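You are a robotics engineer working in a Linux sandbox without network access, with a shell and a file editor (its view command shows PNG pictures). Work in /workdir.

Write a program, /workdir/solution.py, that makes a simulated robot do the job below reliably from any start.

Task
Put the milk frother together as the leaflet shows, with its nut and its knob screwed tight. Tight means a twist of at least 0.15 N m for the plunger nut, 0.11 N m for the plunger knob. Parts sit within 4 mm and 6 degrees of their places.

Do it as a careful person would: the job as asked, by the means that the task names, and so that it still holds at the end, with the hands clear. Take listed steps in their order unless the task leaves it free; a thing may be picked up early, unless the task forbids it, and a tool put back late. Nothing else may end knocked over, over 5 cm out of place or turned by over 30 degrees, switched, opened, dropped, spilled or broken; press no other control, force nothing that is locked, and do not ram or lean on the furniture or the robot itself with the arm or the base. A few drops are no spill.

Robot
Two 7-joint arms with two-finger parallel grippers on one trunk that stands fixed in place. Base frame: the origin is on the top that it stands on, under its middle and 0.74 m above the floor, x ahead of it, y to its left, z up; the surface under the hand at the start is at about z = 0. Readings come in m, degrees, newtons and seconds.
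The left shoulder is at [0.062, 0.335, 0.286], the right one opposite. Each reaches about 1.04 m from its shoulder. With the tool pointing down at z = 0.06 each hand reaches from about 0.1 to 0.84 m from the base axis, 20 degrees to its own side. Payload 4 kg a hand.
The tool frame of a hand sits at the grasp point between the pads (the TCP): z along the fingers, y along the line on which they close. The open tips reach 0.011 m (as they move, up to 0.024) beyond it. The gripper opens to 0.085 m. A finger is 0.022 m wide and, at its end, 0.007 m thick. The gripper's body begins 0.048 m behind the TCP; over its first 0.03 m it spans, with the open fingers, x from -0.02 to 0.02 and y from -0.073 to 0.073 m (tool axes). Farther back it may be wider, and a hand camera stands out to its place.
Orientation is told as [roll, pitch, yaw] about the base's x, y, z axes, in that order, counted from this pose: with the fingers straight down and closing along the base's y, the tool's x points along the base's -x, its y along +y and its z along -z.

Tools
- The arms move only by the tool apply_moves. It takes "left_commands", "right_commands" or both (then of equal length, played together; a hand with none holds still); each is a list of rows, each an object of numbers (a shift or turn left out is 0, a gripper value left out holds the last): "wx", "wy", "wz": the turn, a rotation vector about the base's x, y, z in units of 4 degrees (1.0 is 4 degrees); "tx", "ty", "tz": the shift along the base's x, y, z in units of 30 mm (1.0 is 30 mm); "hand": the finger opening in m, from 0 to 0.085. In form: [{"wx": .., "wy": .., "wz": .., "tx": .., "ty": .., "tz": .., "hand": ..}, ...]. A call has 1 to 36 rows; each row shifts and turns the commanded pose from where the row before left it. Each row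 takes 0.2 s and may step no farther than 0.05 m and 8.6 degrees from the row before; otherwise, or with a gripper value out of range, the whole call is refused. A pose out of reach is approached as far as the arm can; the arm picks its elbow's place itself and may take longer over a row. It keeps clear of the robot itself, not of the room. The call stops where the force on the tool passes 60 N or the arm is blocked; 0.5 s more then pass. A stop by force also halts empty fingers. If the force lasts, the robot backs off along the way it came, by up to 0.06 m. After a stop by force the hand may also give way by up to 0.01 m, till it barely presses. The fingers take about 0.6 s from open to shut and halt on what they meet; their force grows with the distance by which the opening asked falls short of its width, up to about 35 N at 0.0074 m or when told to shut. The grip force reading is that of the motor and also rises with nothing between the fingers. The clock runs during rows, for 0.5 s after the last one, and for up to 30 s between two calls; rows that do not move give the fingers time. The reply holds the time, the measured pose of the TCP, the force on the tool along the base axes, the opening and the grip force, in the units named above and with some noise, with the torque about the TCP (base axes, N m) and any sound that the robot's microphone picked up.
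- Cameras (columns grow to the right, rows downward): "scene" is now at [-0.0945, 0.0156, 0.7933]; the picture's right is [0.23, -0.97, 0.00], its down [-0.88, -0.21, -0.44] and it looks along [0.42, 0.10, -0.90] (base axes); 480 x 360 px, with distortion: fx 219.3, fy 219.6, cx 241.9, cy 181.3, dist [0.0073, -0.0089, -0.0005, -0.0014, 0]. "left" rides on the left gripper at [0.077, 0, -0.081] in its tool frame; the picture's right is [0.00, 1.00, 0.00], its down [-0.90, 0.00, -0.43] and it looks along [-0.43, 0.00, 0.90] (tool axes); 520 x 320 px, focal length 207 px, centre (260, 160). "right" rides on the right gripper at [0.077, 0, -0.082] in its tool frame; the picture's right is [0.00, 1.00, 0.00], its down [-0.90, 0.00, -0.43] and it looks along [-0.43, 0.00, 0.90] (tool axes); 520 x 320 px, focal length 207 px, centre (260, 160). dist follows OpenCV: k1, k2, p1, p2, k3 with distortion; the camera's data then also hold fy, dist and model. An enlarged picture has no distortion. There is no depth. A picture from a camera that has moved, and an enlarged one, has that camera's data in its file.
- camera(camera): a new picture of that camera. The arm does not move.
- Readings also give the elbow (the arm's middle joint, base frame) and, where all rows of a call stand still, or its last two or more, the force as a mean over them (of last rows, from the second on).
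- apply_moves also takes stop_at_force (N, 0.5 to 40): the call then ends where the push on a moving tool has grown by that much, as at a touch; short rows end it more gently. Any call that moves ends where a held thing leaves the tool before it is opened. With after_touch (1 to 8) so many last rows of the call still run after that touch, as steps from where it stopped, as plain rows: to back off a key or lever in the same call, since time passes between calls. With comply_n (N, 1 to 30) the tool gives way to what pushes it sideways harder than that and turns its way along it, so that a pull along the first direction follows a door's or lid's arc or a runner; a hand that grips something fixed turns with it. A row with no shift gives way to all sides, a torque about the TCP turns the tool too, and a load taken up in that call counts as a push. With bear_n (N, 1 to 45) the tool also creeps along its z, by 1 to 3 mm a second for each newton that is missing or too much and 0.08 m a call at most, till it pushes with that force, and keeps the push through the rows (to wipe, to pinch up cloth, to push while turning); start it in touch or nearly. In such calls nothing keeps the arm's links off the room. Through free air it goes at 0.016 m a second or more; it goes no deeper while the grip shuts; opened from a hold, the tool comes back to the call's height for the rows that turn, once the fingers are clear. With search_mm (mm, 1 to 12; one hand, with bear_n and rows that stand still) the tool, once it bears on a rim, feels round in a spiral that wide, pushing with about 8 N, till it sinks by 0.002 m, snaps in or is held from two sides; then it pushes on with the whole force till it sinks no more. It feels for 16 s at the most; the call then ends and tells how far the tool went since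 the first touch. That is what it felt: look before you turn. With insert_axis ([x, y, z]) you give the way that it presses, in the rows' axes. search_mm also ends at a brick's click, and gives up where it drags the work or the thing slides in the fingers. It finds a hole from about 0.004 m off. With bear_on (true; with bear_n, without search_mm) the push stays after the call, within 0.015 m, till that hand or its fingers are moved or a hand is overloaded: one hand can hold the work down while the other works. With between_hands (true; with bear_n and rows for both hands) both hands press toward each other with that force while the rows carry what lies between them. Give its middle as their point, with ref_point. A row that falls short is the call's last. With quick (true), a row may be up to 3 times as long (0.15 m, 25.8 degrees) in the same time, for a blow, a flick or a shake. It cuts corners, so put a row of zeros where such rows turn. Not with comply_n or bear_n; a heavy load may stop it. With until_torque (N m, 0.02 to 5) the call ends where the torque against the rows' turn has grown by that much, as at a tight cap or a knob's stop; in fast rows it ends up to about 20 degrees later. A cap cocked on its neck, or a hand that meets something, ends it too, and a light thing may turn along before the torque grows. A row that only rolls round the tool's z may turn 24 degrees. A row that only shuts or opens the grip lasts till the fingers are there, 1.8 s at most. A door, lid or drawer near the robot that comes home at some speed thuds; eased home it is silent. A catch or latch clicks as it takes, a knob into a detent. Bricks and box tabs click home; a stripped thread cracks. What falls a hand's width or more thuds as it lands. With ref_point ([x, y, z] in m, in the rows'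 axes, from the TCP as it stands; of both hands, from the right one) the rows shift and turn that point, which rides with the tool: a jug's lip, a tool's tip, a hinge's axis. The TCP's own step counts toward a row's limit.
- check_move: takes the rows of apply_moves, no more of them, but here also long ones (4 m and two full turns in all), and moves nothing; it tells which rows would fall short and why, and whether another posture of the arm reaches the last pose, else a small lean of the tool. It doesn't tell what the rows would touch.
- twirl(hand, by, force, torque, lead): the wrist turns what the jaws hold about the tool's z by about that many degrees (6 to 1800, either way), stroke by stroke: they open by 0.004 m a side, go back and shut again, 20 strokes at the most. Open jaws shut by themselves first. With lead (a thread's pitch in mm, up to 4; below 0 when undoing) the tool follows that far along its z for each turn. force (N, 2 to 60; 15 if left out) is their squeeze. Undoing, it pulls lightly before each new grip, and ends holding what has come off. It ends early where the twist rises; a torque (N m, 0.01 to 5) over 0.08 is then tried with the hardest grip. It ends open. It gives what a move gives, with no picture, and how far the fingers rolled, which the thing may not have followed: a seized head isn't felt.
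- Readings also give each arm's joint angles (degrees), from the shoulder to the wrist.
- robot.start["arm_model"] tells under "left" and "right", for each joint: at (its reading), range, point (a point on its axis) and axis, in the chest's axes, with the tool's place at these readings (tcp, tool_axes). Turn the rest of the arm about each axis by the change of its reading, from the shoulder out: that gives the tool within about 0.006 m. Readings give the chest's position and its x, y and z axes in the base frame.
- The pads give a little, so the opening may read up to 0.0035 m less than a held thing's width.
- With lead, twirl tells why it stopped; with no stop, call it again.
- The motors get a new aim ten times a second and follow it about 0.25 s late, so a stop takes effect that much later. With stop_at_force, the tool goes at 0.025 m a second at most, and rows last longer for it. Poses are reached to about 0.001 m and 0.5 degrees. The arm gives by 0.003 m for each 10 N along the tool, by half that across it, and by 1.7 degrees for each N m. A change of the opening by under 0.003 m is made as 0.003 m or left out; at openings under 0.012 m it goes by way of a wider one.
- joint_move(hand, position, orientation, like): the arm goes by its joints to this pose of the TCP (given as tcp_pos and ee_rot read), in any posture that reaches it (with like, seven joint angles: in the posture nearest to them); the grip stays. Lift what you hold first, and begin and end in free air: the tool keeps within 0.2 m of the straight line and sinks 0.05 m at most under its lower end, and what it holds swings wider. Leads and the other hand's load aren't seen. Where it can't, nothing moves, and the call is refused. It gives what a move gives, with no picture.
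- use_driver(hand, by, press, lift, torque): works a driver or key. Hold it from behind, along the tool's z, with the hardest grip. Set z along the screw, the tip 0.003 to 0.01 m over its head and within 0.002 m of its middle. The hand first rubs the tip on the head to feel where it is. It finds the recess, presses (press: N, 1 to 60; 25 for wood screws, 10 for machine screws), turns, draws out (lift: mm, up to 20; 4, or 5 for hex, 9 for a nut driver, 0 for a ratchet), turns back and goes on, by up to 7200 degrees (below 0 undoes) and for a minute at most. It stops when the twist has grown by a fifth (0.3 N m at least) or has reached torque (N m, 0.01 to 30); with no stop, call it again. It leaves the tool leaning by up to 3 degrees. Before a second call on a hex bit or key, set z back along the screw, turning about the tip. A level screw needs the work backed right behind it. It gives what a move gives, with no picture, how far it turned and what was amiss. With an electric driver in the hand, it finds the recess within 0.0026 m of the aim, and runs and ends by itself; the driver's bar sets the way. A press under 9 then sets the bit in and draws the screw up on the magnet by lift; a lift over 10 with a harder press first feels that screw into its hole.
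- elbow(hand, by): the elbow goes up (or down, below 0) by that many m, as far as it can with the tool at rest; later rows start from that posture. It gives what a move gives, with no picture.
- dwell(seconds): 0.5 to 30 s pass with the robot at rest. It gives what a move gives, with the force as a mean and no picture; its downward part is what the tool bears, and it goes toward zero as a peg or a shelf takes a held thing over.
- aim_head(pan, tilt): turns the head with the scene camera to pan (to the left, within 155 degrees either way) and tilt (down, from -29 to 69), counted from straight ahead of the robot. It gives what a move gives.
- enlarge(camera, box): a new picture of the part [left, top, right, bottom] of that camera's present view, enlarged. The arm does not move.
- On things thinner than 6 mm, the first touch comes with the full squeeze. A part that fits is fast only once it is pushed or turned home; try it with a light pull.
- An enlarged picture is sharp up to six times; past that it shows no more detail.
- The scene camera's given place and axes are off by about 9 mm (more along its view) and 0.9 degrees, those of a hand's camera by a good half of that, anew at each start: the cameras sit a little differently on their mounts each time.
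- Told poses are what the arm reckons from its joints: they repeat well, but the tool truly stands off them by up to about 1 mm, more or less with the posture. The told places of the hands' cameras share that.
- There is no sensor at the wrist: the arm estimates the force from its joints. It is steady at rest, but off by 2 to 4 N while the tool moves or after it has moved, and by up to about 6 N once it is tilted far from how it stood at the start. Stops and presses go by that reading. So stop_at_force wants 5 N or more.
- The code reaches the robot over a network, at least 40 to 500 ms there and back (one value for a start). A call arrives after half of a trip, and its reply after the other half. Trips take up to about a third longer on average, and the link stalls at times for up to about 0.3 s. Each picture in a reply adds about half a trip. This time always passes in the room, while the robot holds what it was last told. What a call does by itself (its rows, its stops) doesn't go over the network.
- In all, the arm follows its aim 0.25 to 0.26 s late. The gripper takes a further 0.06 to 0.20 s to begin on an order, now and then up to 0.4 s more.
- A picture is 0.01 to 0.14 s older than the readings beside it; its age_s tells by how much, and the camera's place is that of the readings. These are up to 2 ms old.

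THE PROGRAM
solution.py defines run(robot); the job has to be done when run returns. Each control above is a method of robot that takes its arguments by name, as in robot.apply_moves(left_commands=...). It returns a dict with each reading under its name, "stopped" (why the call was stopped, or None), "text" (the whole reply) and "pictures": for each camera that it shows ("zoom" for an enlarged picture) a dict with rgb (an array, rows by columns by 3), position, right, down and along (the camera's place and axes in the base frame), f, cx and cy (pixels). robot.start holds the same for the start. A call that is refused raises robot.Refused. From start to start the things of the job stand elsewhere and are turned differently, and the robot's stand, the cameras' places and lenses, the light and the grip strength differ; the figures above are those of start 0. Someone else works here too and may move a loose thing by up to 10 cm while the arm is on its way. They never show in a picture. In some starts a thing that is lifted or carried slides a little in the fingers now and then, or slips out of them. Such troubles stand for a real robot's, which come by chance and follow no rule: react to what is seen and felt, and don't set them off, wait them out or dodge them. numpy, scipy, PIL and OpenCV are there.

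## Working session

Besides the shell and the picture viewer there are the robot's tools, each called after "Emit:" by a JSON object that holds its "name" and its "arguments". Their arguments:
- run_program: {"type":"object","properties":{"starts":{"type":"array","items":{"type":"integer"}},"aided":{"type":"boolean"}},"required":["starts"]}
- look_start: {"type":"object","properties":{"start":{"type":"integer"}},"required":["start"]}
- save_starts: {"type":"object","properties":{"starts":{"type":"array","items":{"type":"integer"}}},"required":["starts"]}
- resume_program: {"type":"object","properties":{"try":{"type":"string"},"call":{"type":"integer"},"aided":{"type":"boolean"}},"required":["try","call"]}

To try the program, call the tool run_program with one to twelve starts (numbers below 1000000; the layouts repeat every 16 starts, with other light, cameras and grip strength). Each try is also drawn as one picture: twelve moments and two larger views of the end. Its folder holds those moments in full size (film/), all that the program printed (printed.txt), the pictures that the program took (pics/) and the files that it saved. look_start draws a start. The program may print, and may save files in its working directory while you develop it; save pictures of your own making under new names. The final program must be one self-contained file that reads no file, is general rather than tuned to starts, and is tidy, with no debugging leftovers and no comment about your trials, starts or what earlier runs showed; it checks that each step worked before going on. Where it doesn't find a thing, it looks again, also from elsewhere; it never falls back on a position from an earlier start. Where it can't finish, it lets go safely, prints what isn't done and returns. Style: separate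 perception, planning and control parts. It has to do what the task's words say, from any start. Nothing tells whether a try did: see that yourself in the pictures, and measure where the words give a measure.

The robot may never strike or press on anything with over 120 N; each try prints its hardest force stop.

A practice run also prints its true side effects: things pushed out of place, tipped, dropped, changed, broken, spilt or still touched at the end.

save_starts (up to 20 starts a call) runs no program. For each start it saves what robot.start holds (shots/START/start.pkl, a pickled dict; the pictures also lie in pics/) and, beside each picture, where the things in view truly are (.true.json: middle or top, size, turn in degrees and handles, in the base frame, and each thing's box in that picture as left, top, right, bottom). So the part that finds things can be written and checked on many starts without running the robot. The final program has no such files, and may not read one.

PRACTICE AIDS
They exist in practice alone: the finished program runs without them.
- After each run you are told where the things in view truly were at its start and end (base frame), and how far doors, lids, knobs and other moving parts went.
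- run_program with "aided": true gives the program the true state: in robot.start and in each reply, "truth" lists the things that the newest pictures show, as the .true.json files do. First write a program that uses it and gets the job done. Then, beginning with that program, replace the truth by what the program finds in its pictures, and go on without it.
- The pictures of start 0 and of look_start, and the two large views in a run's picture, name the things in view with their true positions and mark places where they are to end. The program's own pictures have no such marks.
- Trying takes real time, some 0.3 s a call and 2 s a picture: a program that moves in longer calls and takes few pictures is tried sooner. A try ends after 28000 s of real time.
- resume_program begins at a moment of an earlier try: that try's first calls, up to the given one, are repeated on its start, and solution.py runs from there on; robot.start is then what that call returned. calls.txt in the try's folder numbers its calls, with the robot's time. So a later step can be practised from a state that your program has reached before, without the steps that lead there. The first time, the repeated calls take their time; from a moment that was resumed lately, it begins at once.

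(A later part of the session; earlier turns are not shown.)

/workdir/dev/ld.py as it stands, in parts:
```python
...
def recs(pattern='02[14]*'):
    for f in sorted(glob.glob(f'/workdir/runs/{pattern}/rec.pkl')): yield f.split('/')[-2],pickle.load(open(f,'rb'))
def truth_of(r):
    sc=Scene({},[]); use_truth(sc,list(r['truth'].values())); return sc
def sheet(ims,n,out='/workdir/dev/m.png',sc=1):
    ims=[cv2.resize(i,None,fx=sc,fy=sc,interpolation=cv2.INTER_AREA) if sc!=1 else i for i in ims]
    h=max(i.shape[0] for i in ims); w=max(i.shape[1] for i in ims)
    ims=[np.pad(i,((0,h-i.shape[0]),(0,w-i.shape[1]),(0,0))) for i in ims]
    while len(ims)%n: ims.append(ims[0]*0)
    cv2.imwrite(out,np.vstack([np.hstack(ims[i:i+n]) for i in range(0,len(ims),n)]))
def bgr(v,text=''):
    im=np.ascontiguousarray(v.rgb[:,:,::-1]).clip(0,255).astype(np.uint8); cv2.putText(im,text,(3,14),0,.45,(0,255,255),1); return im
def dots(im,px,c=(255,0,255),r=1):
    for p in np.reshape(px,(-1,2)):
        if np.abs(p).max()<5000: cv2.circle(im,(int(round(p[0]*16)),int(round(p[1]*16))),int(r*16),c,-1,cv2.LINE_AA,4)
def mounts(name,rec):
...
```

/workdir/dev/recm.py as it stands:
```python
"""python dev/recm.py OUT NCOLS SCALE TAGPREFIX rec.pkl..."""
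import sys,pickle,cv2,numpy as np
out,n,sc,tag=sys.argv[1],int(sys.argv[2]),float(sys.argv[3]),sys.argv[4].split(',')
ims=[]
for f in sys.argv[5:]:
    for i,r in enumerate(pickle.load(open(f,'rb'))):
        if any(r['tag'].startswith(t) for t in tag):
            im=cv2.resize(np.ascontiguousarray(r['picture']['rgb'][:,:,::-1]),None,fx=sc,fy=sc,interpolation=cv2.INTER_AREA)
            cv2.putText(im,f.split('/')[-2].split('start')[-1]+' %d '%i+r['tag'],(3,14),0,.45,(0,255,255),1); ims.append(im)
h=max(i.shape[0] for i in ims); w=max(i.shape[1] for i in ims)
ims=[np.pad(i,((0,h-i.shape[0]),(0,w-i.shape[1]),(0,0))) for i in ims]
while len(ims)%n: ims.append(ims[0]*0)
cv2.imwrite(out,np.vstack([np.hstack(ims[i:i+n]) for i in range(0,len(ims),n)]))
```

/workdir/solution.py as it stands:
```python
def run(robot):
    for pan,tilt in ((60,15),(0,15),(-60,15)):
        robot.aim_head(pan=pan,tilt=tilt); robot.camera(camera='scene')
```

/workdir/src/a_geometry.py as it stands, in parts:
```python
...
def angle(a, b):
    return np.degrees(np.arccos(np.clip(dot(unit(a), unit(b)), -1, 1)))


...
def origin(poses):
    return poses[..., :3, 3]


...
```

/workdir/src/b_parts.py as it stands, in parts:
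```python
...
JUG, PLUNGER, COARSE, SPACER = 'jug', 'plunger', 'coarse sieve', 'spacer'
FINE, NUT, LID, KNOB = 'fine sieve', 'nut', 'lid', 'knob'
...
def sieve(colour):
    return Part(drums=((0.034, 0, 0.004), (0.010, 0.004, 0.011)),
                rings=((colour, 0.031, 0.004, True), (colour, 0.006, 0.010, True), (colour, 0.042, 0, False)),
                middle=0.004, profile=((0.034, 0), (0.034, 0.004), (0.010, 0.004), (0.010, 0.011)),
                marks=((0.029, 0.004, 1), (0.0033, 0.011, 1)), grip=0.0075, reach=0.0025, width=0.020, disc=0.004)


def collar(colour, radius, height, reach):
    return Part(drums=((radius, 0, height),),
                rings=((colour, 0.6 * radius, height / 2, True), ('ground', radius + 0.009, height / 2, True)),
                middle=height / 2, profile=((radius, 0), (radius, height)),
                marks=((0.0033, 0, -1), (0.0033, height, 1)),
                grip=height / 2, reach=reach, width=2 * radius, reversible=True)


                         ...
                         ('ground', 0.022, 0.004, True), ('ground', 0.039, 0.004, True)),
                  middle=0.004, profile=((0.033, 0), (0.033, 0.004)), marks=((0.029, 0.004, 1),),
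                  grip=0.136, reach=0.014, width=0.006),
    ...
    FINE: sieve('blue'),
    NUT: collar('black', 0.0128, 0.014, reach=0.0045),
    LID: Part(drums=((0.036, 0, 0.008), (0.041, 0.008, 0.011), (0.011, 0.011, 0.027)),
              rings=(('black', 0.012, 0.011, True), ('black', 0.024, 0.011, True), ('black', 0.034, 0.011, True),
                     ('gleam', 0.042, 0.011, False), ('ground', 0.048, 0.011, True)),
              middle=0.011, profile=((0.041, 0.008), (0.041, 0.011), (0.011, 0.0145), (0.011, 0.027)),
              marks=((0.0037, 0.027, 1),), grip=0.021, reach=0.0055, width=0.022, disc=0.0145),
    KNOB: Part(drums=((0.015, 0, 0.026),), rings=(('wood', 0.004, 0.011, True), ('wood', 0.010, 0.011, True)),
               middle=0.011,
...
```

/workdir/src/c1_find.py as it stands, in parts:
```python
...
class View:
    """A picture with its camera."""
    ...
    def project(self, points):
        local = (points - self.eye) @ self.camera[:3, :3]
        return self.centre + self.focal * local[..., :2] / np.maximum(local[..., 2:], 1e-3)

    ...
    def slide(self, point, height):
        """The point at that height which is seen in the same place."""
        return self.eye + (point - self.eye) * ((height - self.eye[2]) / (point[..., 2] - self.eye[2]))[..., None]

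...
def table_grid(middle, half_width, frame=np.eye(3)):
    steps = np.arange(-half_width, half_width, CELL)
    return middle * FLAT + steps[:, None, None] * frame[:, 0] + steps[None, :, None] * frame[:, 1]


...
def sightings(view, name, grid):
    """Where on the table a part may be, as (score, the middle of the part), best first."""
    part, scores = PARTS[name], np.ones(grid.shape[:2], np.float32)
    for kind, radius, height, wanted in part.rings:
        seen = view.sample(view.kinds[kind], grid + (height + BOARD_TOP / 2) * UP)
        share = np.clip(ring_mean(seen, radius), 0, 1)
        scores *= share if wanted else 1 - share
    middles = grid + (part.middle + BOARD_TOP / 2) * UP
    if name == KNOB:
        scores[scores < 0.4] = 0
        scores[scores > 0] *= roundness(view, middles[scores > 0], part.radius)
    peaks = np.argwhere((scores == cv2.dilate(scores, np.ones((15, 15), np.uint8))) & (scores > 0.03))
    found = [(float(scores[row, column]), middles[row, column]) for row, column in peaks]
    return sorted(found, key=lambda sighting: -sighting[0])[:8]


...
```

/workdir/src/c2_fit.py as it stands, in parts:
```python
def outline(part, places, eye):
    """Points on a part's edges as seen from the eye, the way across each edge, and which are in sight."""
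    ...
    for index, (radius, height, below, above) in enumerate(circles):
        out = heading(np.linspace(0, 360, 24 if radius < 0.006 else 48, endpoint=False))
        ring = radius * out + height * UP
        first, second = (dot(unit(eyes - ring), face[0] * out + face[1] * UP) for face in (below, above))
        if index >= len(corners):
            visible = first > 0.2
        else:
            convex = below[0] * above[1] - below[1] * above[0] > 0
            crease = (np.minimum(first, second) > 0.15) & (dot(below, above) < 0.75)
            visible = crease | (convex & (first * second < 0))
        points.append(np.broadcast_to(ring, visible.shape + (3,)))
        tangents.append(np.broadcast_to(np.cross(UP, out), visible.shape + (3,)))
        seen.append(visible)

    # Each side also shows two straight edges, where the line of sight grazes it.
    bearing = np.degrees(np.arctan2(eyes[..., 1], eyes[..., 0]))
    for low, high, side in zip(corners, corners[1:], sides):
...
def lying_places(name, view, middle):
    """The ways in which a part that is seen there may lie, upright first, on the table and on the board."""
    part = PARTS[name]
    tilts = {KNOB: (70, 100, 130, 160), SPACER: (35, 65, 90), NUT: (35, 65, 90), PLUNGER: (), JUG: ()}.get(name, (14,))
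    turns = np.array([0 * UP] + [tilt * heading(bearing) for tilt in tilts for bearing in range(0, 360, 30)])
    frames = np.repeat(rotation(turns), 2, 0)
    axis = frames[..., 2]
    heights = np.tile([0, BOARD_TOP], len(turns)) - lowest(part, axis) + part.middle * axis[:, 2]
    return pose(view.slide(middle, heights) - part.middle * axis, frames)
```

View /workdir/dev/m.png

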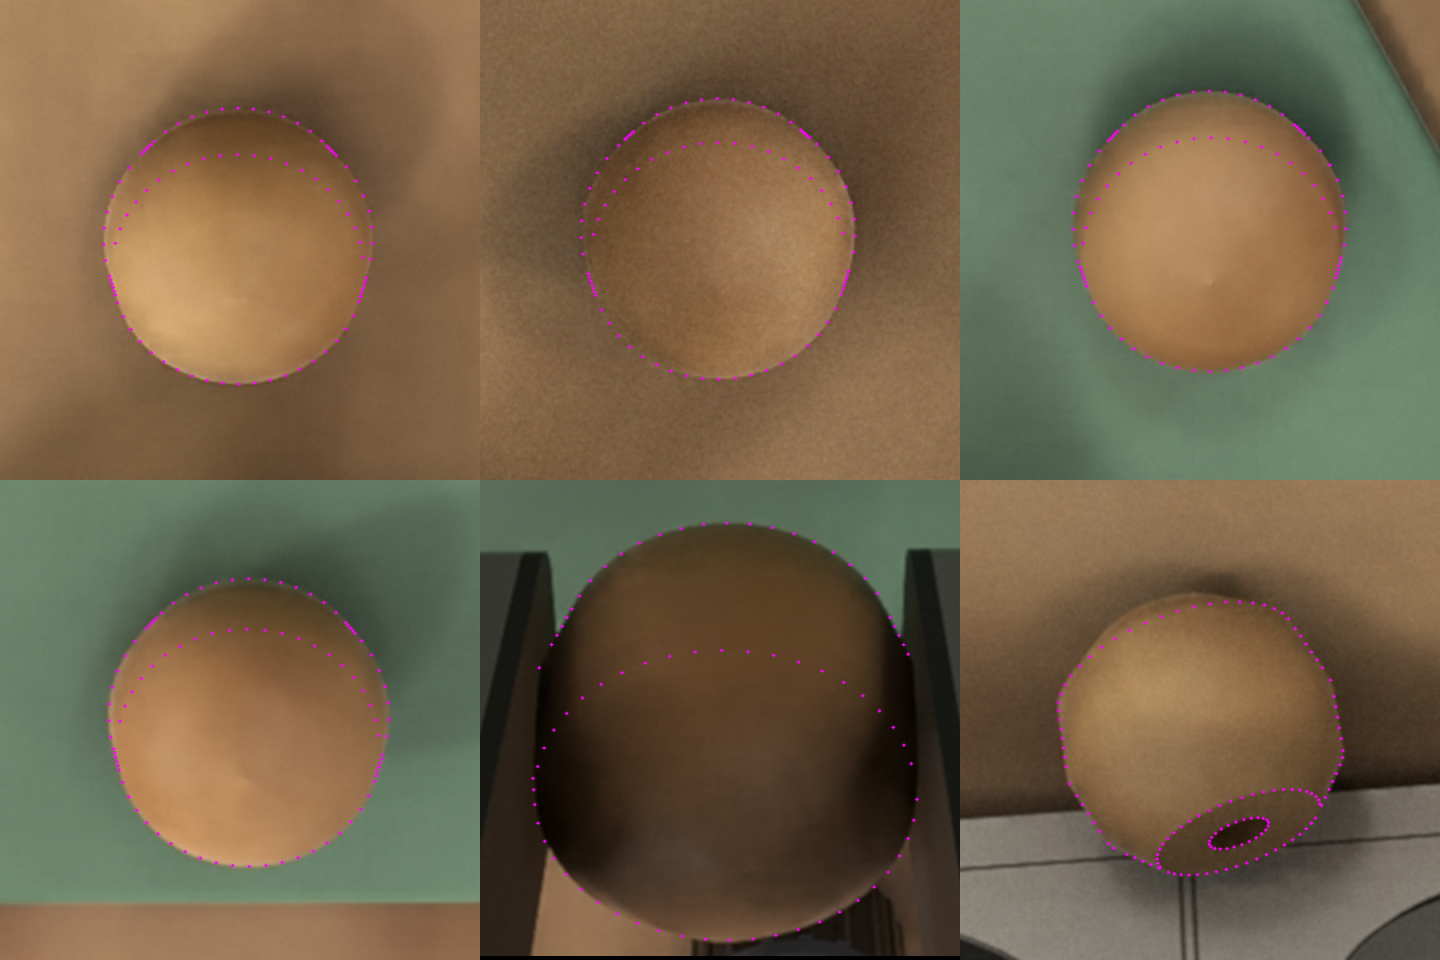

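```bash
cd /workdir; python - <<'E'
p='/workdir/src/b_parts.py'; s=open(p).read()
s=s.replace("""middle=0.004, profile=((0.034, 0), (0.034, 0.004), (0.010, 0.004), (0.010, 0.011)),
                marks=((0.029, 0.004, 1), (0.0033, 0.011, 1)),""","""middle=0.004, profile=((0.0338, 0), (0.0338, 0.0034), (0.0098, 0.0034), (0.0098, 0.0107)),
                marks=((0.0288, 0.0034, 1), (0.0032, 0.011, 1)),""")
s=s.replace("profile=((radius, 0), (radius, height)),","profile=((radius, 0.0004), (radius, height - 0.0005)),")
s=s.replace("profile=((0.033, 0), (0.033, 0.004)), marks=((0.029, 0.004, 1),),","profile=((0.0327, 0), (0.0327, 0.003)), marks=((0.02885, 0.003, 1),),")
s=s.replace("collar('black', 0.0128,","collar('black', 0.0129,")
s=s.replace("profile=((0.041, 0.008), (0.041, 0.011), (0.011, 0.0145), (0.011, 0.027)),\n              marks=((0.0037, 0.027, 1),), grip=0.021, reach=0.0055, width=0.022,","profile=((0.041, 0.008), (0.041, 0.0108), (0.0117, 0.0145), (0.0117, 0.0265)),\n              marks=((0.0038, 0.027, 1),), grip=0.021, reach=0.0055, width=0.024,")
s=s.replace("(0.011, 0.011, 0.027))","(0.012, 0.011, 0.027))")
s=s.replace("""               middle=0.011,
               profile=((0.010, 0), (0.0138, 0.005), (0.015, 0.011), (0.0135, 0.0175), (0.0093, 0.0227), (0.0035, 0.0256)),
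               marks=((0.0030, 0, -1),), grip=0.011, reach=0.008, width=0.030),""","""               middle=0.012,
               profile=((0.009, 0), (0.0135, 0.0048), (0.015, 0.012), (0.0135, 0.020), (0.0085, 0.0248), (0.0005, 0.026)),
               marks=((0.0033, 0, -1),), grip=0.012, reach=0.008, width=0.030),""")
open(p,'w').write(s)
p='/workdir/src/c1_find.py'; s=open(p).read()
s=s.replace("""    peaks = np.argwhere((scores == cv2.dilate(scores, np.ones((15, 15), np.uint8))) & (scores > 0.03))
""","""    smooth = cv2.GaussianBlur(scores, (0, 0), 1.5) if part.reversible else scores
    peaks = np.argwhere((smooth == cv2.dilate(smooth, np.ones((15, 15), np.uint8))) & (scores > 0.03))
""")
open(p,'w').write(s)
p='/workdir/src/c2_fit.py'; s=open(p).read()
s=s.replace("{KNOB: (70, 100, 130, 160), SPACER: (35, 65, 90), NUT: (35, 65, 90), PLUNGER: (), JUG: ()}","{KNOB: (47, 78, 101, 136, 172), SPACER: (20, 40, 65, 90), NUT: (20, 40, 65, 90), PLUNGER: (), JUG: ()}")
s=s.replace("(dot(below, above) < 0.75)","(dot(below, above) < 0.72)")
open(p,'w').write(s)
E
python /tmp/t3.py | sort -k2,3 -s
```

```text
021_start16 coarse sieve fit 0.68 up 0.67 tilt 0.2 true [0] [ 0.8 -1.  -1.4] 0.2s
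021_start17 coarse sieve fit 0.65 up 0.65 tilt 0.4 true [0] [ 0.7 -1.1 -0.9] 0.3s
021_start25 coarse sieve fit 0.65 up 0.65 tilt 0.2 true [0] [ 1.  -0.7 -0.5] 0.2s
021_start29 coarse sieve fit 0.66 up 0.66 tilt 0.3 true [0] [ 1.6  0.5 -0.7] 0.2s
024_start26 coarse sieve fit 0.67 up 0.66 tilt 0.5 true [0] [-0.1 -0.1 -1. ] 0.2s
024_start29 coarse sieve fit 0.68 up 0.68 tilt 0.2 true [0] [ 1.6  1.  -1. ] 0.2s
021_start16 fine sieve   fit 0.65 up 0.64 tilt 0.4 true [0] [ 1.  -0.3 -1.5] 0.2s
021_start17 fine sieve   fit 0.62 up 0.62 tilt 0.3 true [0] [ 0.2 -0.4 -0.7] 0.2s
021_start25 fine sieve   fit 0.68 up 0.67 tilt 11.6 true [12] [0.6 0.1 0.6] 0.2s
024_start26 fine sieve   fit 0.64 up 0.64 tilt 0.7 true [0] [-0.7 -0.8 -1. ] 0.2s
024_start29 fine sieve   fit 0.67 up 0.67 tilt 0.2 true [0] [ 1.1  0.4 -1.6] 0.2s
021_start16 knob         fit 0.54 up 0.54 tilt 0.3 true [0] [-0.7 -0.2  0.1] 1.0s
021_start17 knob         fit 0.57 up 0.57 tilt 0.8 true [0] [ 0.3  0.1 -0.2] 0.9s
021_start25 knob         fit 0.67 up 0.67 tilt 0.3 true [0] [-1.2  0.6 -0.3] 1.0s
024_start26 knob         fit 0.64 up 0.64 tilt 0.0 true [0] [ 0.5 -0.6  0.5] 1.0s
024_start29 knob         fit 0.63 up 0.42 tilt 136.2 true [136] [ 0.6 -0.3  0.4] 0.8s
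021_start16 lid          fit 0.62 up 0.36 tilt 0.0 true [0] [-0.5 -0.3 -1.5] 0.2s
021_start17 lid          fit 0.63 up 0.27 tilt 17.3 true [18] [-0.2  0.6 -1.2] 0.2s
021_start25 lid          fit 0.67 up 0.67 tilt 0.2 true [0] [-0.8  0.5 -1.2] 0.2s
024_start26 lid          fit 0.54 up 0.18 tilt 14.0 true [14] [-0.1 -0.6 -0.3] 0.2s
024_start29 lid          fit 0.61 up 0.61 tilt 0.1 true [0] [ 0.7 -0.2 -0.9] 0.2s
021_start16 nut          fit 0.57 up 0.32 tilt 36.9 true [36] [ 0.3 -0.2 -0.6] 0.5s
021_start17 nut          fit 0.64 up 0.64 tilt 0.3 true [0] [ 0.4  0.5 -0.5] 0.4s
021_start25 nut          fit 0.39 up 0.31 tilt 66.9 true [90] [-4.8  2.6 10.5] 0.3s
024_start26 nut          fit 0.57 up 0.57 tilt 0.1 true [0] [-0.3 -0.9 -0.6] 0.4s
024_start29 nut          fit 0.63 up 0.63 tilt 0.5 true [0] [ 0.6  0.1 -0.3] 0.3s
021_start16 plunger      fit 0.78 up 0.78 tilt 0.5 true [0] [ 0.7 -1.8 -0.6] 0.1s
021_start17 plunger      fit 0.80 up 0.80 tilt 0.4 true [0] [ 0.3 -0.8 -0.4] 0.1s
021_start25 plunger      fit 0.72 up 0.72 tilt 0.0 true [0] [ 0.9  0.3 -0.2] 0.1s
021_start29 plunger      fit 0.77 up 0.77 tilt 0.3 true [0] [ 0.7  0.1 -0.1] 0.1s
024_start21 plunger      fit 0.78 up 0.78 tilt 0.1 true [0] [ 0.1 -1.4  0.1] 0.1s
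024_start22 plunger      fit 0.78 up 0.78 tilt 0.1 true [0] [ 0.6  0.8 -0.4] 0.1s
024_start23 plunger      fit 0.74 up 0.74 tilt 0.2 true [0] [ 0.5 -0.  -0.3] 0.1s
024_start24 plunger      fit 0.78 up 0.78 tilt 0.2 true [0] [ 0.  -0.1  0.1] 0.1s
024_start26 plunger      fit 0.78 up 0.78 tilt 0.3 true [0] [ 0.7 -0.8 -0.3] 0.1s
024_start27 plunger      fit 0.76 up 0.76 tilt 0.4 true [0] [ 0.  -0.8 -0.2] 0.1s
024_start28 plunger      fit 0.76 up 0.76 tilt 0.4 true [0] [ 0.4  0.7 -0.2] 0.1s
024_start29 plunger      fit 0.78 up 0.78 tilt 0.4 true [0] [ 0.3 -0.   0.1] 0.1s
021_start16 spacer       fit 0.60 up 0.30 tilt 91.2 true [90] [ 0.1 -0.4  0.9] 0.4s
021_start17 spacer       fit 0.70 up 0.70 tilt 0.3 true [0] [ 0.5 -0.4 -0.9] 0.4s
021_start25 spacer       fit 0.70 up 0.70 tilt 0.4 true [0] [-0.2  0.5 -1.2] 0.3s
024_start26 spacer       fit 0.71 up 0.71 tilt 0.2 true [0] [-0.3 -1.1 -0.9] 0.5s
024_start29 spacer       fit 0.73 up 0.73 tilt 0.7 true [0] [ 1.2  0.6 -1.6] 0.4s
```

```bash
cd /workdir; cat > /tmp/t7.py <<'E'
exec(open('/workdir/dev/ld.py').read())
name,rec=next(recs('021_start25')); M=mounts(name,rec)
r=[r for r in rec if r['tag']=='close nut'][0]; n=NUT; part=PARTS[n]; v=View(r['picture'],M[r['cam']]); tp=origin(truth_of(r).things[n])+part.middle*UP
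c=sightings(v,n,table_grid(tp,.06))[0][1]; print((v.slide(c,tp[2])-tp)*1e3)
ims=[]
for c in (c,tp):
    G=lying_places(n,v,c); pl,score=fit([v],part,G,(.003,.003,.002),12)
    for k in np.argsort(-score)[:4]:
        print(score[k],angle(pl[k,:3,2],UP),angle(G[k,:3,2],UP))
        im=cv2.resize(bgr(v),None,fx=2,fy=2); P,N,s=outline(part,pl[k][None],v.eye); dots(im,(v.project(P[s])+.5)*2-.5,r=1.2); ims.append(im[100:540,330:770])
sheet(ims,4)
E
python /tmp/t7.py
```

```text
[1.5755 2.087  0.    ]
0.3943720032685079 66.87367128430817 65.00000000005345
0.3327493974397424 33.24889687151272 40.00000000013658
0.33148417543779657 22.824665423884746 20.00000000031485
0.32671784969792633 36.38562113433693 40.00000000013658
0.5762691078751075 88.68863564623094 90.00000000000001
0.5727001950945391 88.54829233227522 89.99999999999999
0.5718384373793997 91.14683899425198 90.0
0.568794751648034 91.32718105072269 90.0
```

View /workdir/dev/m.png

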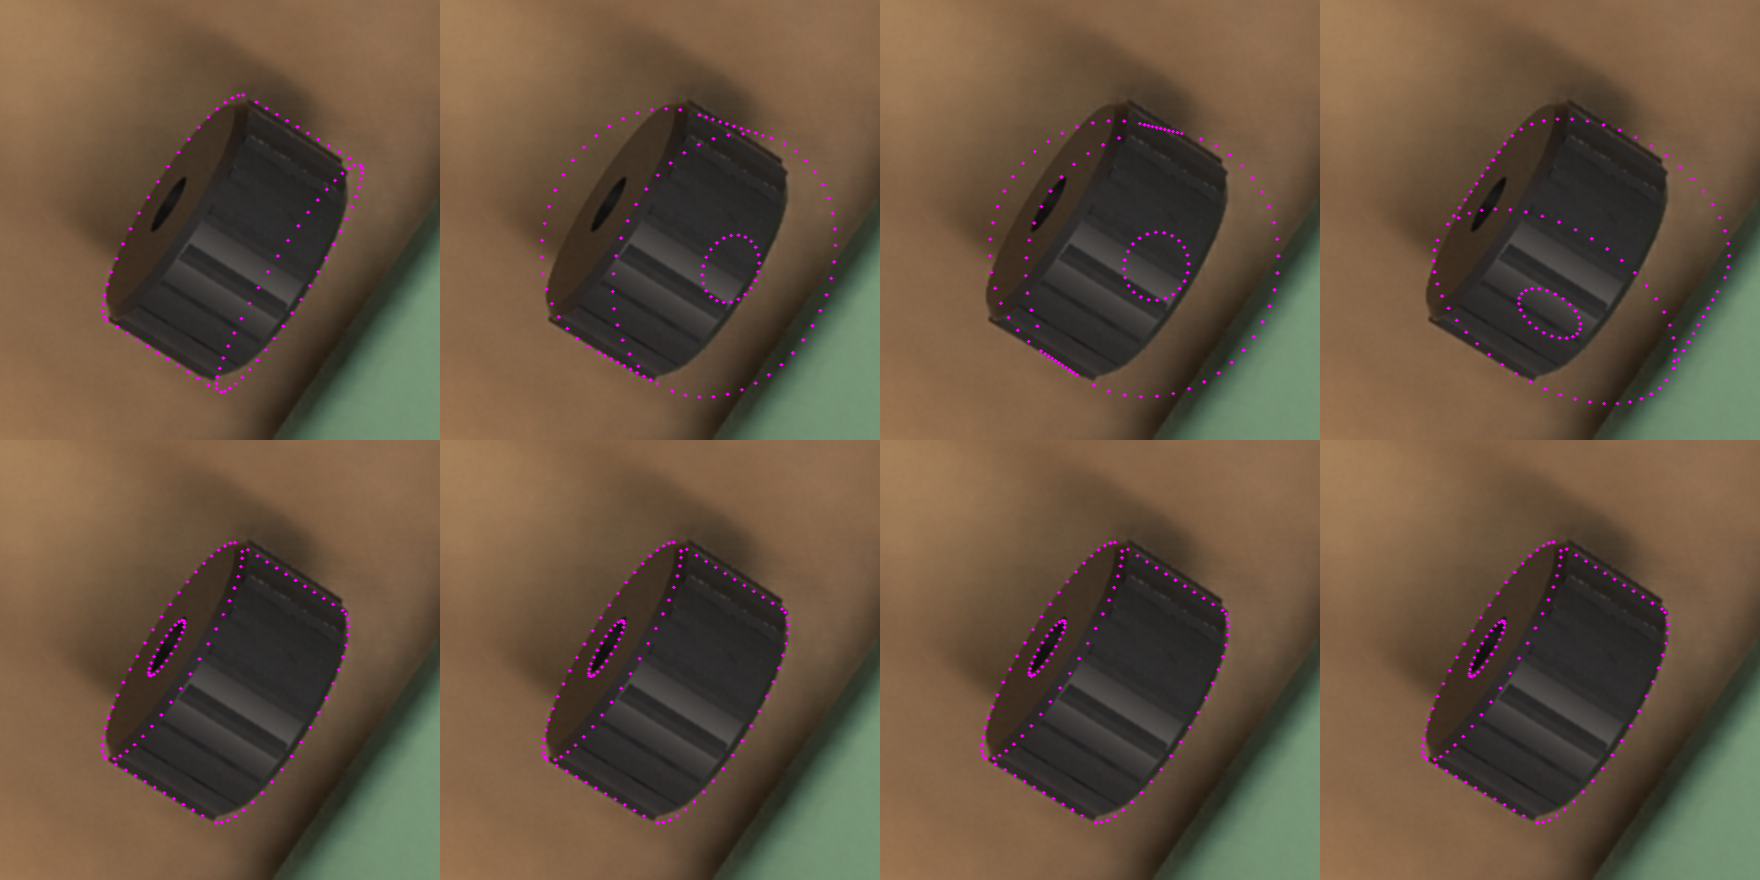

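```bash
cd /workdir; python dev/recm.py dev/m.png 4 0.85 tip runs/021_start{16,17,25}/rec.pkl runs/024_start{21,22,23,24,26,27,28,29}/rec.pkl; cp dev/m.png dev/m2.png;  python dev/recm.py dev/m.png 4 0.85 wheel,"wide plunger" runs/024_start{21,23,26,29}/rec.pkl
```

```text
(no output)
```

View /workdir/dev/m2.png

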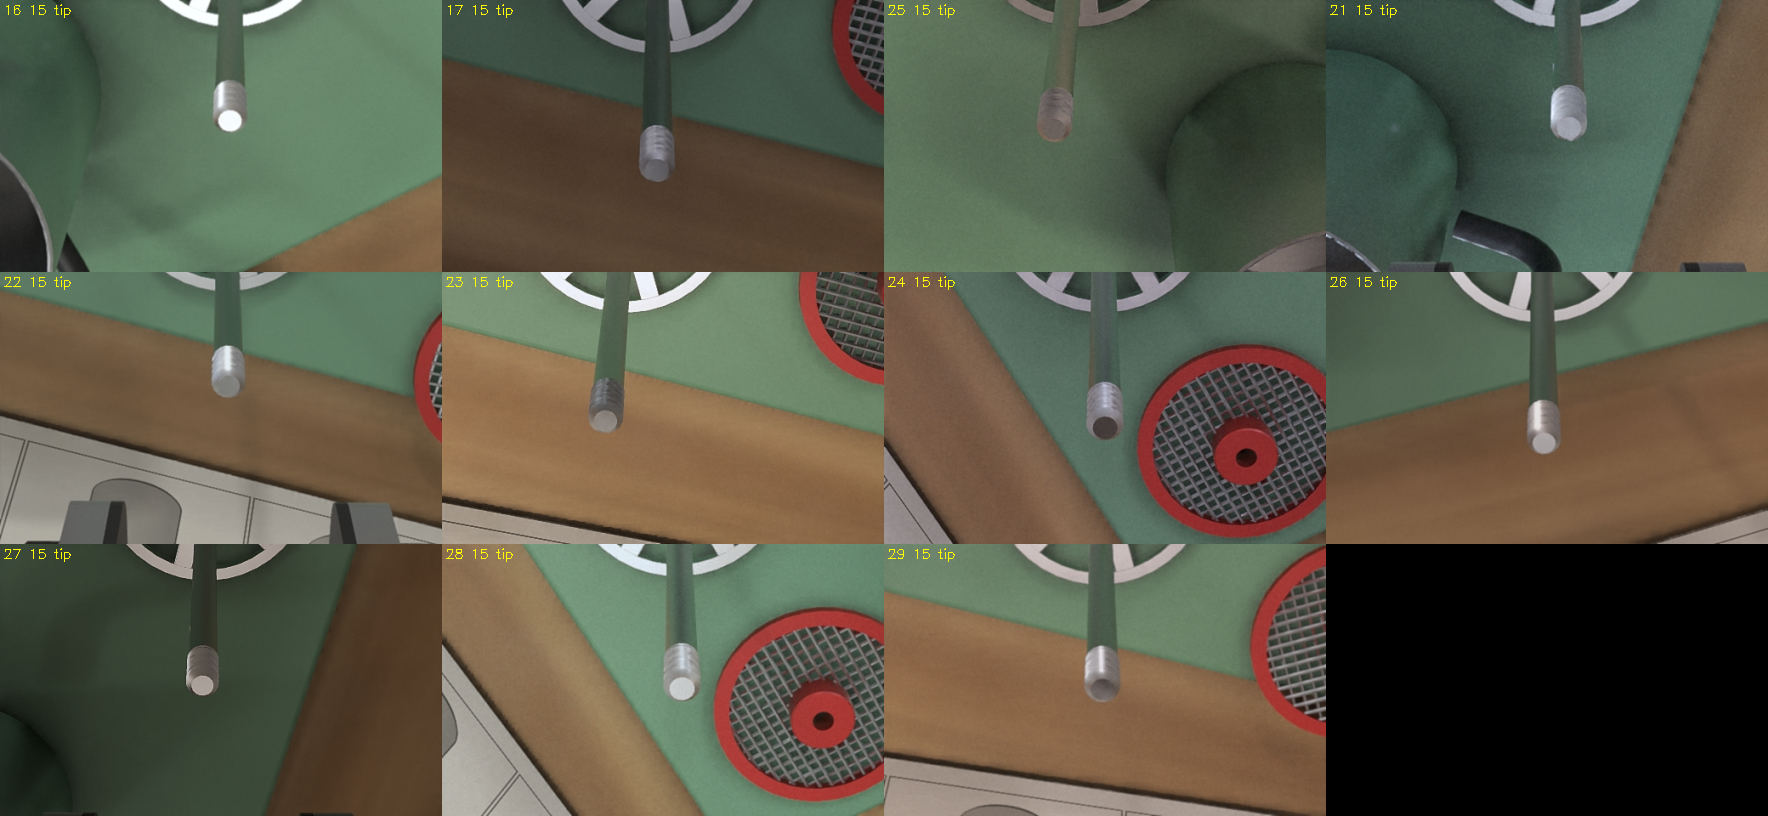

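View /workdir/dev/m.png

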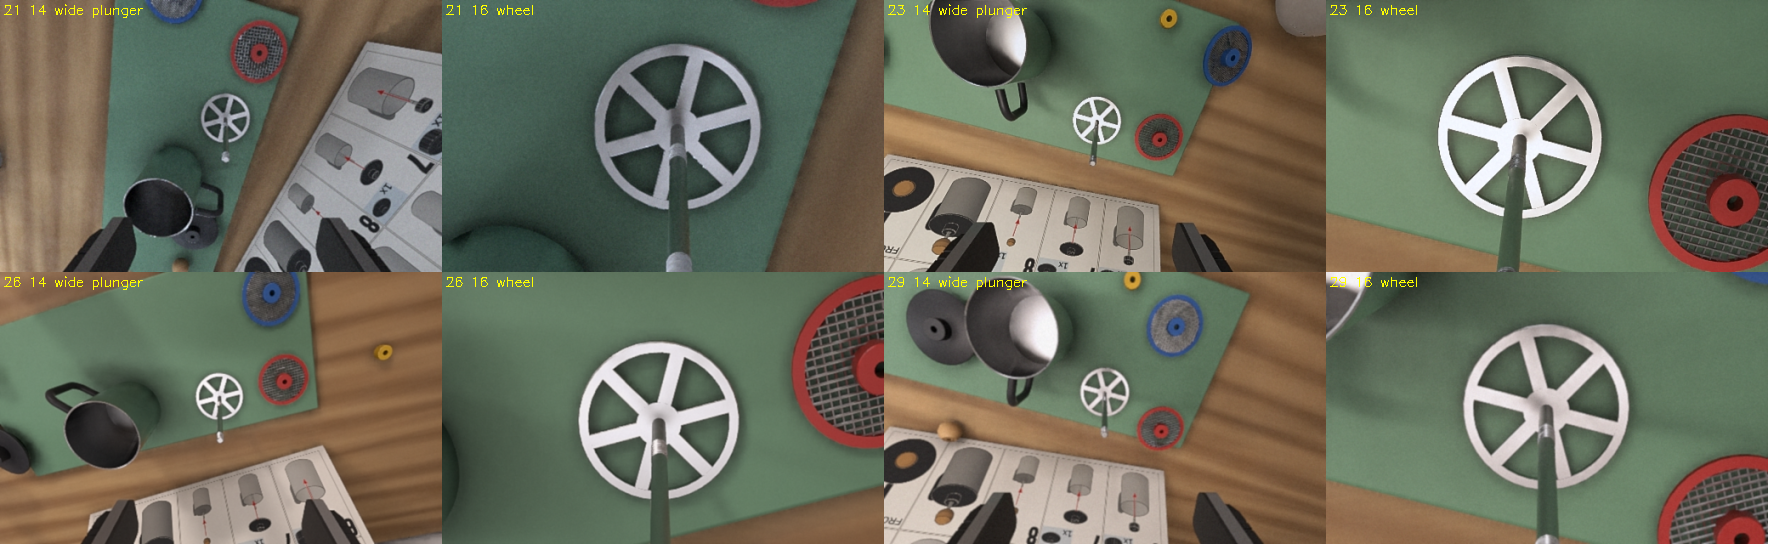

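```bash
cd /workdir; python - <<'E'
import pickle
s=pickle.load(open('shots/0/start.pkl','rb')); print(s['arm_model']['left']['range'], s['arm_model']['left']['axis']); print([k for k in s])
import numpy as np
for k in range(16):
    s=pickle.load(open(f'shots/{k}/start.pkl','rb')); print(k,np.round(s['left_tcp_pos'],2),np.round(s['right_tcp_pos'],2),s['head pan, tilt'],np.round(s['left_joint angles']),np.round(s['right_joint angles']))
E
grep -h MOVED runs/*/printed.txt; cat dev/x.sh | head -20; tail -n 30 runs/011_start4/printed.txt | cut -c1-220
```

```text
[[-175.0, 175.0], [-126.0, 126.0], [-175.0, 175.0], [2.0, 145.0], [-175.0, 175.0], [-117.0, 117.0], [-175.0, 175.0]] [[0.0, 0.0, -1.0], [0.3811, 0.9245, 0.0], [0.1451, -0.0598, 0.9876], [-0.4001, 0.9094, 0.1139], [0.9112, 0.4081, -0.0568], [-0.4088, 0.9126, -0.0008], [0.0024, 0.0002, -1.0]]
['stopped', 'text', 'time', 'left_tcp_pos', 'left_ee_rot', 'left_wrist_force', 'left_torque', 'left_opening', 'left_grip_force', 'left_joint angles', 'left_elbow', 'right_tcp_pos', 'right_ee_rot', 'right_wrist_force', 'right_torque', 'right_opening', 'right_grip_force', 'right_joint angles', 'right_elbow', 'chest position', 'chest axes', 'head pan, tilt', 'pictures', 'arm_model']
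0 [0.42 0.43 0.37] [0.37 0.06 0.32] [13.4, 64.1] [  22.    9.   46.   87.   -7.   87. -156.] [ 52.  27.   0.  70.  -0.  84. 128.]
1 [0.4  0.22 0.35] [ 0.44 -0.15  0.33] [-4.6, 61.5] [-15.  10. -39.  90.   6.  82. 156.] [ -4.  19. -41.  84.  13.  82. 142.]
2 [0.43 0.45 0.34] [0.38 0.02 0.31] [26.1, 67.8] [  27.   16.   60.   90.  -14.   82. -146.] [ 48.  23.   0.  77.  -0.  80. 132.]
3 [0.39 0.48 0.32] [0.37 0.04 0.27] [4.5, 63.2] [  14.    9.   46.   96.   -7.   77. -147.] [ 48.  26.  -2.  81.   1.  74. 130.]
4 [0.48 0.49 0.32] [ 0.38 -0.    0.34] [27.2, 62.0] [   5.   21.   38.   82.  -13.   82. -147.] [ 46.  20.   0.  76.   0.  84. 134.]
5 [0.39 0.24 0.38] [ 0.45 -0.09  0.31] [14.4, 56.5] [131. -35.  73.  91.  34.  99. 124.] [ 17.  22. -22.  79.   8.  80. 141.]
6 [0.41 0.53 0.31] [0.37 0.04 0.31] [21.8, 62.9] [  -5.   14.   33.   92.   -8.   76. -142.] [ 50.  24.   1.  76.  -0.  80. 131.]
7 [0.44 0.32 0.37] [ 0.38 -0.01  0.38] [17.8, 63.7] [-51.  25. -80.  83.  25.  92. 153.] [ 46.  19.   1.  70.  -0.  91. 135.]
8 [0.41 0.36 0.36] [ 0.37 -0.07  0.38] [9.3, 65.8] [113. -37.  74.  93.  35.  97. 142.] [ 40.  13.   0.  80.   0.  88. 140.]
9 [0.36 0.28 0.39] [ 0.37 -0.05  0.35] [22.7, 54.7] [ 98. -15.  72.  94.  14.  90. 153.] [ 34.  15. -10.  81.   3.  84. 136.]
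10 [0.37 0.49 0.38] [0.37 0.06 0.27] [37.6, 62.0] [  -4.    5.   26.   88.   -2.   87. -150.] [ 51.  28.   0.  77.   0.  75. 128.]
11 [0.35 0.52 0.38] [0.38 0.01 0.33] [19.2, 65.4] [ -18.    4.   17.   88.   -1.   88. -144.] [ 48.  21.   2.  77.  -1.  82. 134.]
12 [0.43 0.47 0.37] [ 0.38 -0.    0.32] [9.4, 62.2] [  23.   16.   60.   84.  -14.   88. -144.] [ 46.  20.   1.  79.  -0.  81. 134.]
13 [0.46 0.53 0.36] [0.37 0.07 0.29] [13.8, 61.0] [  -2.   20.   39.   76.  -13.   88. -141.] [ 52.  28.   0.  73.  -0.  79. 128.]
14 [0.42 0.47 0.38] [0.38 0.02 0.36] [12.5, 60.7] [  18.   11.   50.   84.   -8.   89. -149.] [ 48.  22.   1.  69.  -0.  90. 132.]
15 [0.37 0.46 0.33] [0.37 0.05 0.31] [11.2, 59.8] [  -2.    3.   22.   98.   -1.   79. -156.] [ 51.  26.   0.  72.  -0.  82. 129.]
#!/bin/bash
# build solution.py from lib0 + experiment on stdin
cd /workdir; cat dev/lib0.py - > solution.py
 t 394.4 right [0.3072, 0.1421, 0.1654] err [-0.6  3.9 11.4] [0.0, -58.2, 50.0] F [-1.1, 1.4, -1.3] T [-0.31, -0.03, -0.09] o 0.026 g 23.7 q [55.1, 36.2, -24.9, 136.7, -35.5, -57.1, -159.5]
    truth plunger {'centre': [0.316, 0.151, 0.188], 'yaw': -155.0, 'tilt': 0, 'foot_top_z': [0.113, 0.263]}
    truth plunger nut {'centre': [0.316, 0.151, 0.157], 'yaw': -131.0, 'tilt': 0, 'foot_top_z': [0.15, 0.164]}
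    truth fine sieve {'centre': [0.316, 0.151, 0.144], 'yaw': 18.0, 'tilt': 0, 'foot_top_z': [0.139, 0.15]}
 t 395.9 left [0.3152, 0.1496, 0.2522] err [ 0.   0.  -0.1] [0.1, -0.9, -100.7] F [0.3, 0.8, 1.0] T [-0.09, 0.05, -0.09] o 0.0056 g 22.5 q [25.1, 4.5, -9.8, 112.8, 0.0, 62.4, -114.1]
 t 395.9 right [0.3073, 0.1422, 0.1656] err [-0.5  4.  11.6] [0.1, -58.2, 49.9] F [0.4, 0.8, -0.7] T [-0.21, 0.03, 0.05] o 0.026 g 23.0 q [55.1, 36.1, -24.9, 136.7, -35.5, -57.1, -159.6]
 t 396.8 left [0.3153, 0.1498, 0.2522] err [ 0.1  0.2 -0.1] [0.2, -0.9, -92.8] F [1.5, 1.4, 0.2] T [-0.18, 0.22, 0.08] o 0.0056 g 22.3 q [25.6, 4.3, -9.4, 113.0, 0.0, 62.1, -122.1]
 t 396.8 right [0.3072, 0.1421, 0.1656] err [-0.6  3.9 11.6] [0.1, -58.2, 49.9] F [0.2, 0.6, -0.7] T [-0.17, 0.02, 0.09] o 0.026 g 24.0 q [55.0, 36.2, -24.9, 136.8, -35.3, -57.3, -159.6]
    truth plunger {'centre': [0.316, 0.151, 0.188], 'yaw': -155.0, 'tilt': 0, 'foot_top_z': [0.113, 0.263]}
    truth plunger nut {'centre': [0.316, 0.151, 0.157], 'yaw': -131.0, 'tilt': 0, 'foot_top_z': [0.15, 0.164]}
 t 398.2 left [0.3156, 0.1496, 0.2525] err [0.4 0.  0.2] [0.0, -0.9, -84.4] F [2.0, 0.4, 0.3] T [0.14, -0.04, 0.1] o 0.0056 g 22.6 q [26.0, 4.3, -8.9, 112.9, 0.0, 62.2, -130.4]
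 t 398.2 right [0.3072, 0.1422, 0.1659] err [-0.6  4.  11.9] [0.2, -58.2, 49.8] F [-1.1, 0.1, -0.2] T [-0.07, 0.05, 0.04] o 0.026 g 23.0 q [55.0, 36.1, -25.0, 136.8, -35.4, -57.1, -159.6]
    truth plunger {'centre': [0.315, 0.151, 0.188], 'yaw': -155.0, 'tilt': 0, 'foot_top_z': [0.113, 0.263]}
    truth plunger nut {'centre': [0.315, 0.151, 0.157], 'yaw': -131.0, 'tilt': 0, 'foot_top_z': [0.15, 0.164]}
 t 399.5 left [0.3156, 0.1495, 0.2521] err [ 0.4 -0.1 -0.2] [-0.1, -1.0, -77.0] F [1.7, 0.8, 1.5] T [0.0, 0.1, -0.08] o 0.0056 g 23.3 q [26.3, 4.4, -8.4, 112.9, -0.1, 62.1, -137.7]
 t 399.5 right [0.307, 0.142, 0.1655] err [-0.8  3.8 11.5] [0.2, -58.1, 49.9] F [-0.8, 0.1, -1.3] T [-0.07, 0.0, 0.17] o 0.026 g 24.2 q [55.0, 36.1, -25.0, 136.8, -35.4, -57.0, -159.6]
    truth plunger {'centre': [0.316, 0.151, 0.188], 'yaw': -155.0, 'tilt': 0, 'foot_top_z': [0.113, 0.263]}
    truth plunger nut {'centre': [0.316, 0.151, 0.157], 'yaw': -131.0, 'tilt': 0, 'foot_top_z': [0.15, 0.164]}
 t 400.8 left [0.3156, 0.1493, 0.2524] err [ 0.4 -0.3  0.1] [-0.1, -0.7, -69.0] F [3.8, 1.5, 0.5] T [-0.05, 0.12, 0.0] o 0.0056 g 22.5 q [27.0, 4.4, -8.1, 112.8, 0.2, 62.3, -146.1]
 t 400.8 right [0.3068, 0.142, 0.1658] err [-1.   3.8 11.8] [0.3, -58.2, 49.8] F [-2.1, -0.4, -1.3] T [0.09, 0.04, 0.18] o 0.026 g 24.3 q [55.0, 36.1, -25.0, 136.9, -35.3, -57.2, -159.7]
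    truth plunger {'centre': [0.315, 0.151, 0.188], 'yaw': -155.0, 'tilt': 0, 'foot_top_z': [0.113, 0.263]}
    truth plunger nut {'centre': [0.315, 0.151, 0.157], 'yaw': -131.0, 'tilt': 0, 'foot_top_z': [0.15, 0.164]}
 t 402.0 left [0.3159, 0.1498, 0.2523] err [0.7 0.2 0. ] [-0.3, -1.0, -60.5] F [0.7, 1.6, 1.7] T [0.01, -0.33, -0.03] o 0.0056 g 22.1 q [27.2, 4.2, -7.5, 113.0, -0.2, 62.0, -154.1]
 t 402.0 right [0.3069, 0.1418, 0.1656] err [-0.9  3.6 11.6] [0.2, -58.1, 49.9] F [-2.5, -0.7, -1.2] T [0.04, 0.07, 0.1] o 0.026 g 23.9 q [55.0, 36.1, -25.0, 136.8, -35.4, -57.0, -159.6]
    truth plunger {'centre': [0.315, 0.151, 0.188], 'yaw': -155.0, 'tilt': 0, 'foot_top_z': [0.113, 0.263]}
    truth plunger nut {'centre': [0.315, 0.151, 0.157], 'yaw': -131.0, 'tilt': 0, 'foot_top_z': [0.15, 0.164]}
 t 403.3 left [0.3157, 0.1499, 0.2525] err [0.5 0.3 0.2] [-0.3, -0.7, -52.6] F [2.1, 0.7, 0.2] T [0.29, -0.07, -0.07] o 0.0056 g 22.0 q [27.8, 4.3, -7.1, 112.9, 0.1, 62.2, -162.3]
 t 403.3 right [0.3068, 0.1418, 0.1657] err [-1.   3.6 11.7] [0.1, -58.1, 49.9] F [-2.8, -0.8, -1.3] T [0.05, 0.02, 0.06] o 0.026 g 24.0 q [55.1, 36.1, -25.0, 136.8, -35.5, -57.1, -159.6]
    truth plunger {'centre': [0.315, 0.151, 0.188], 'yaw': -155.0, 'tilt': 0, 'foot_top_z': [0.113, 0.263]}
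    truth plunger nut {'centre': [0.315, 0.151, 0.157], 'yaw': -131.0, 'tilt': 0, 'foot_top_z': [0.15, 0.164]}
```

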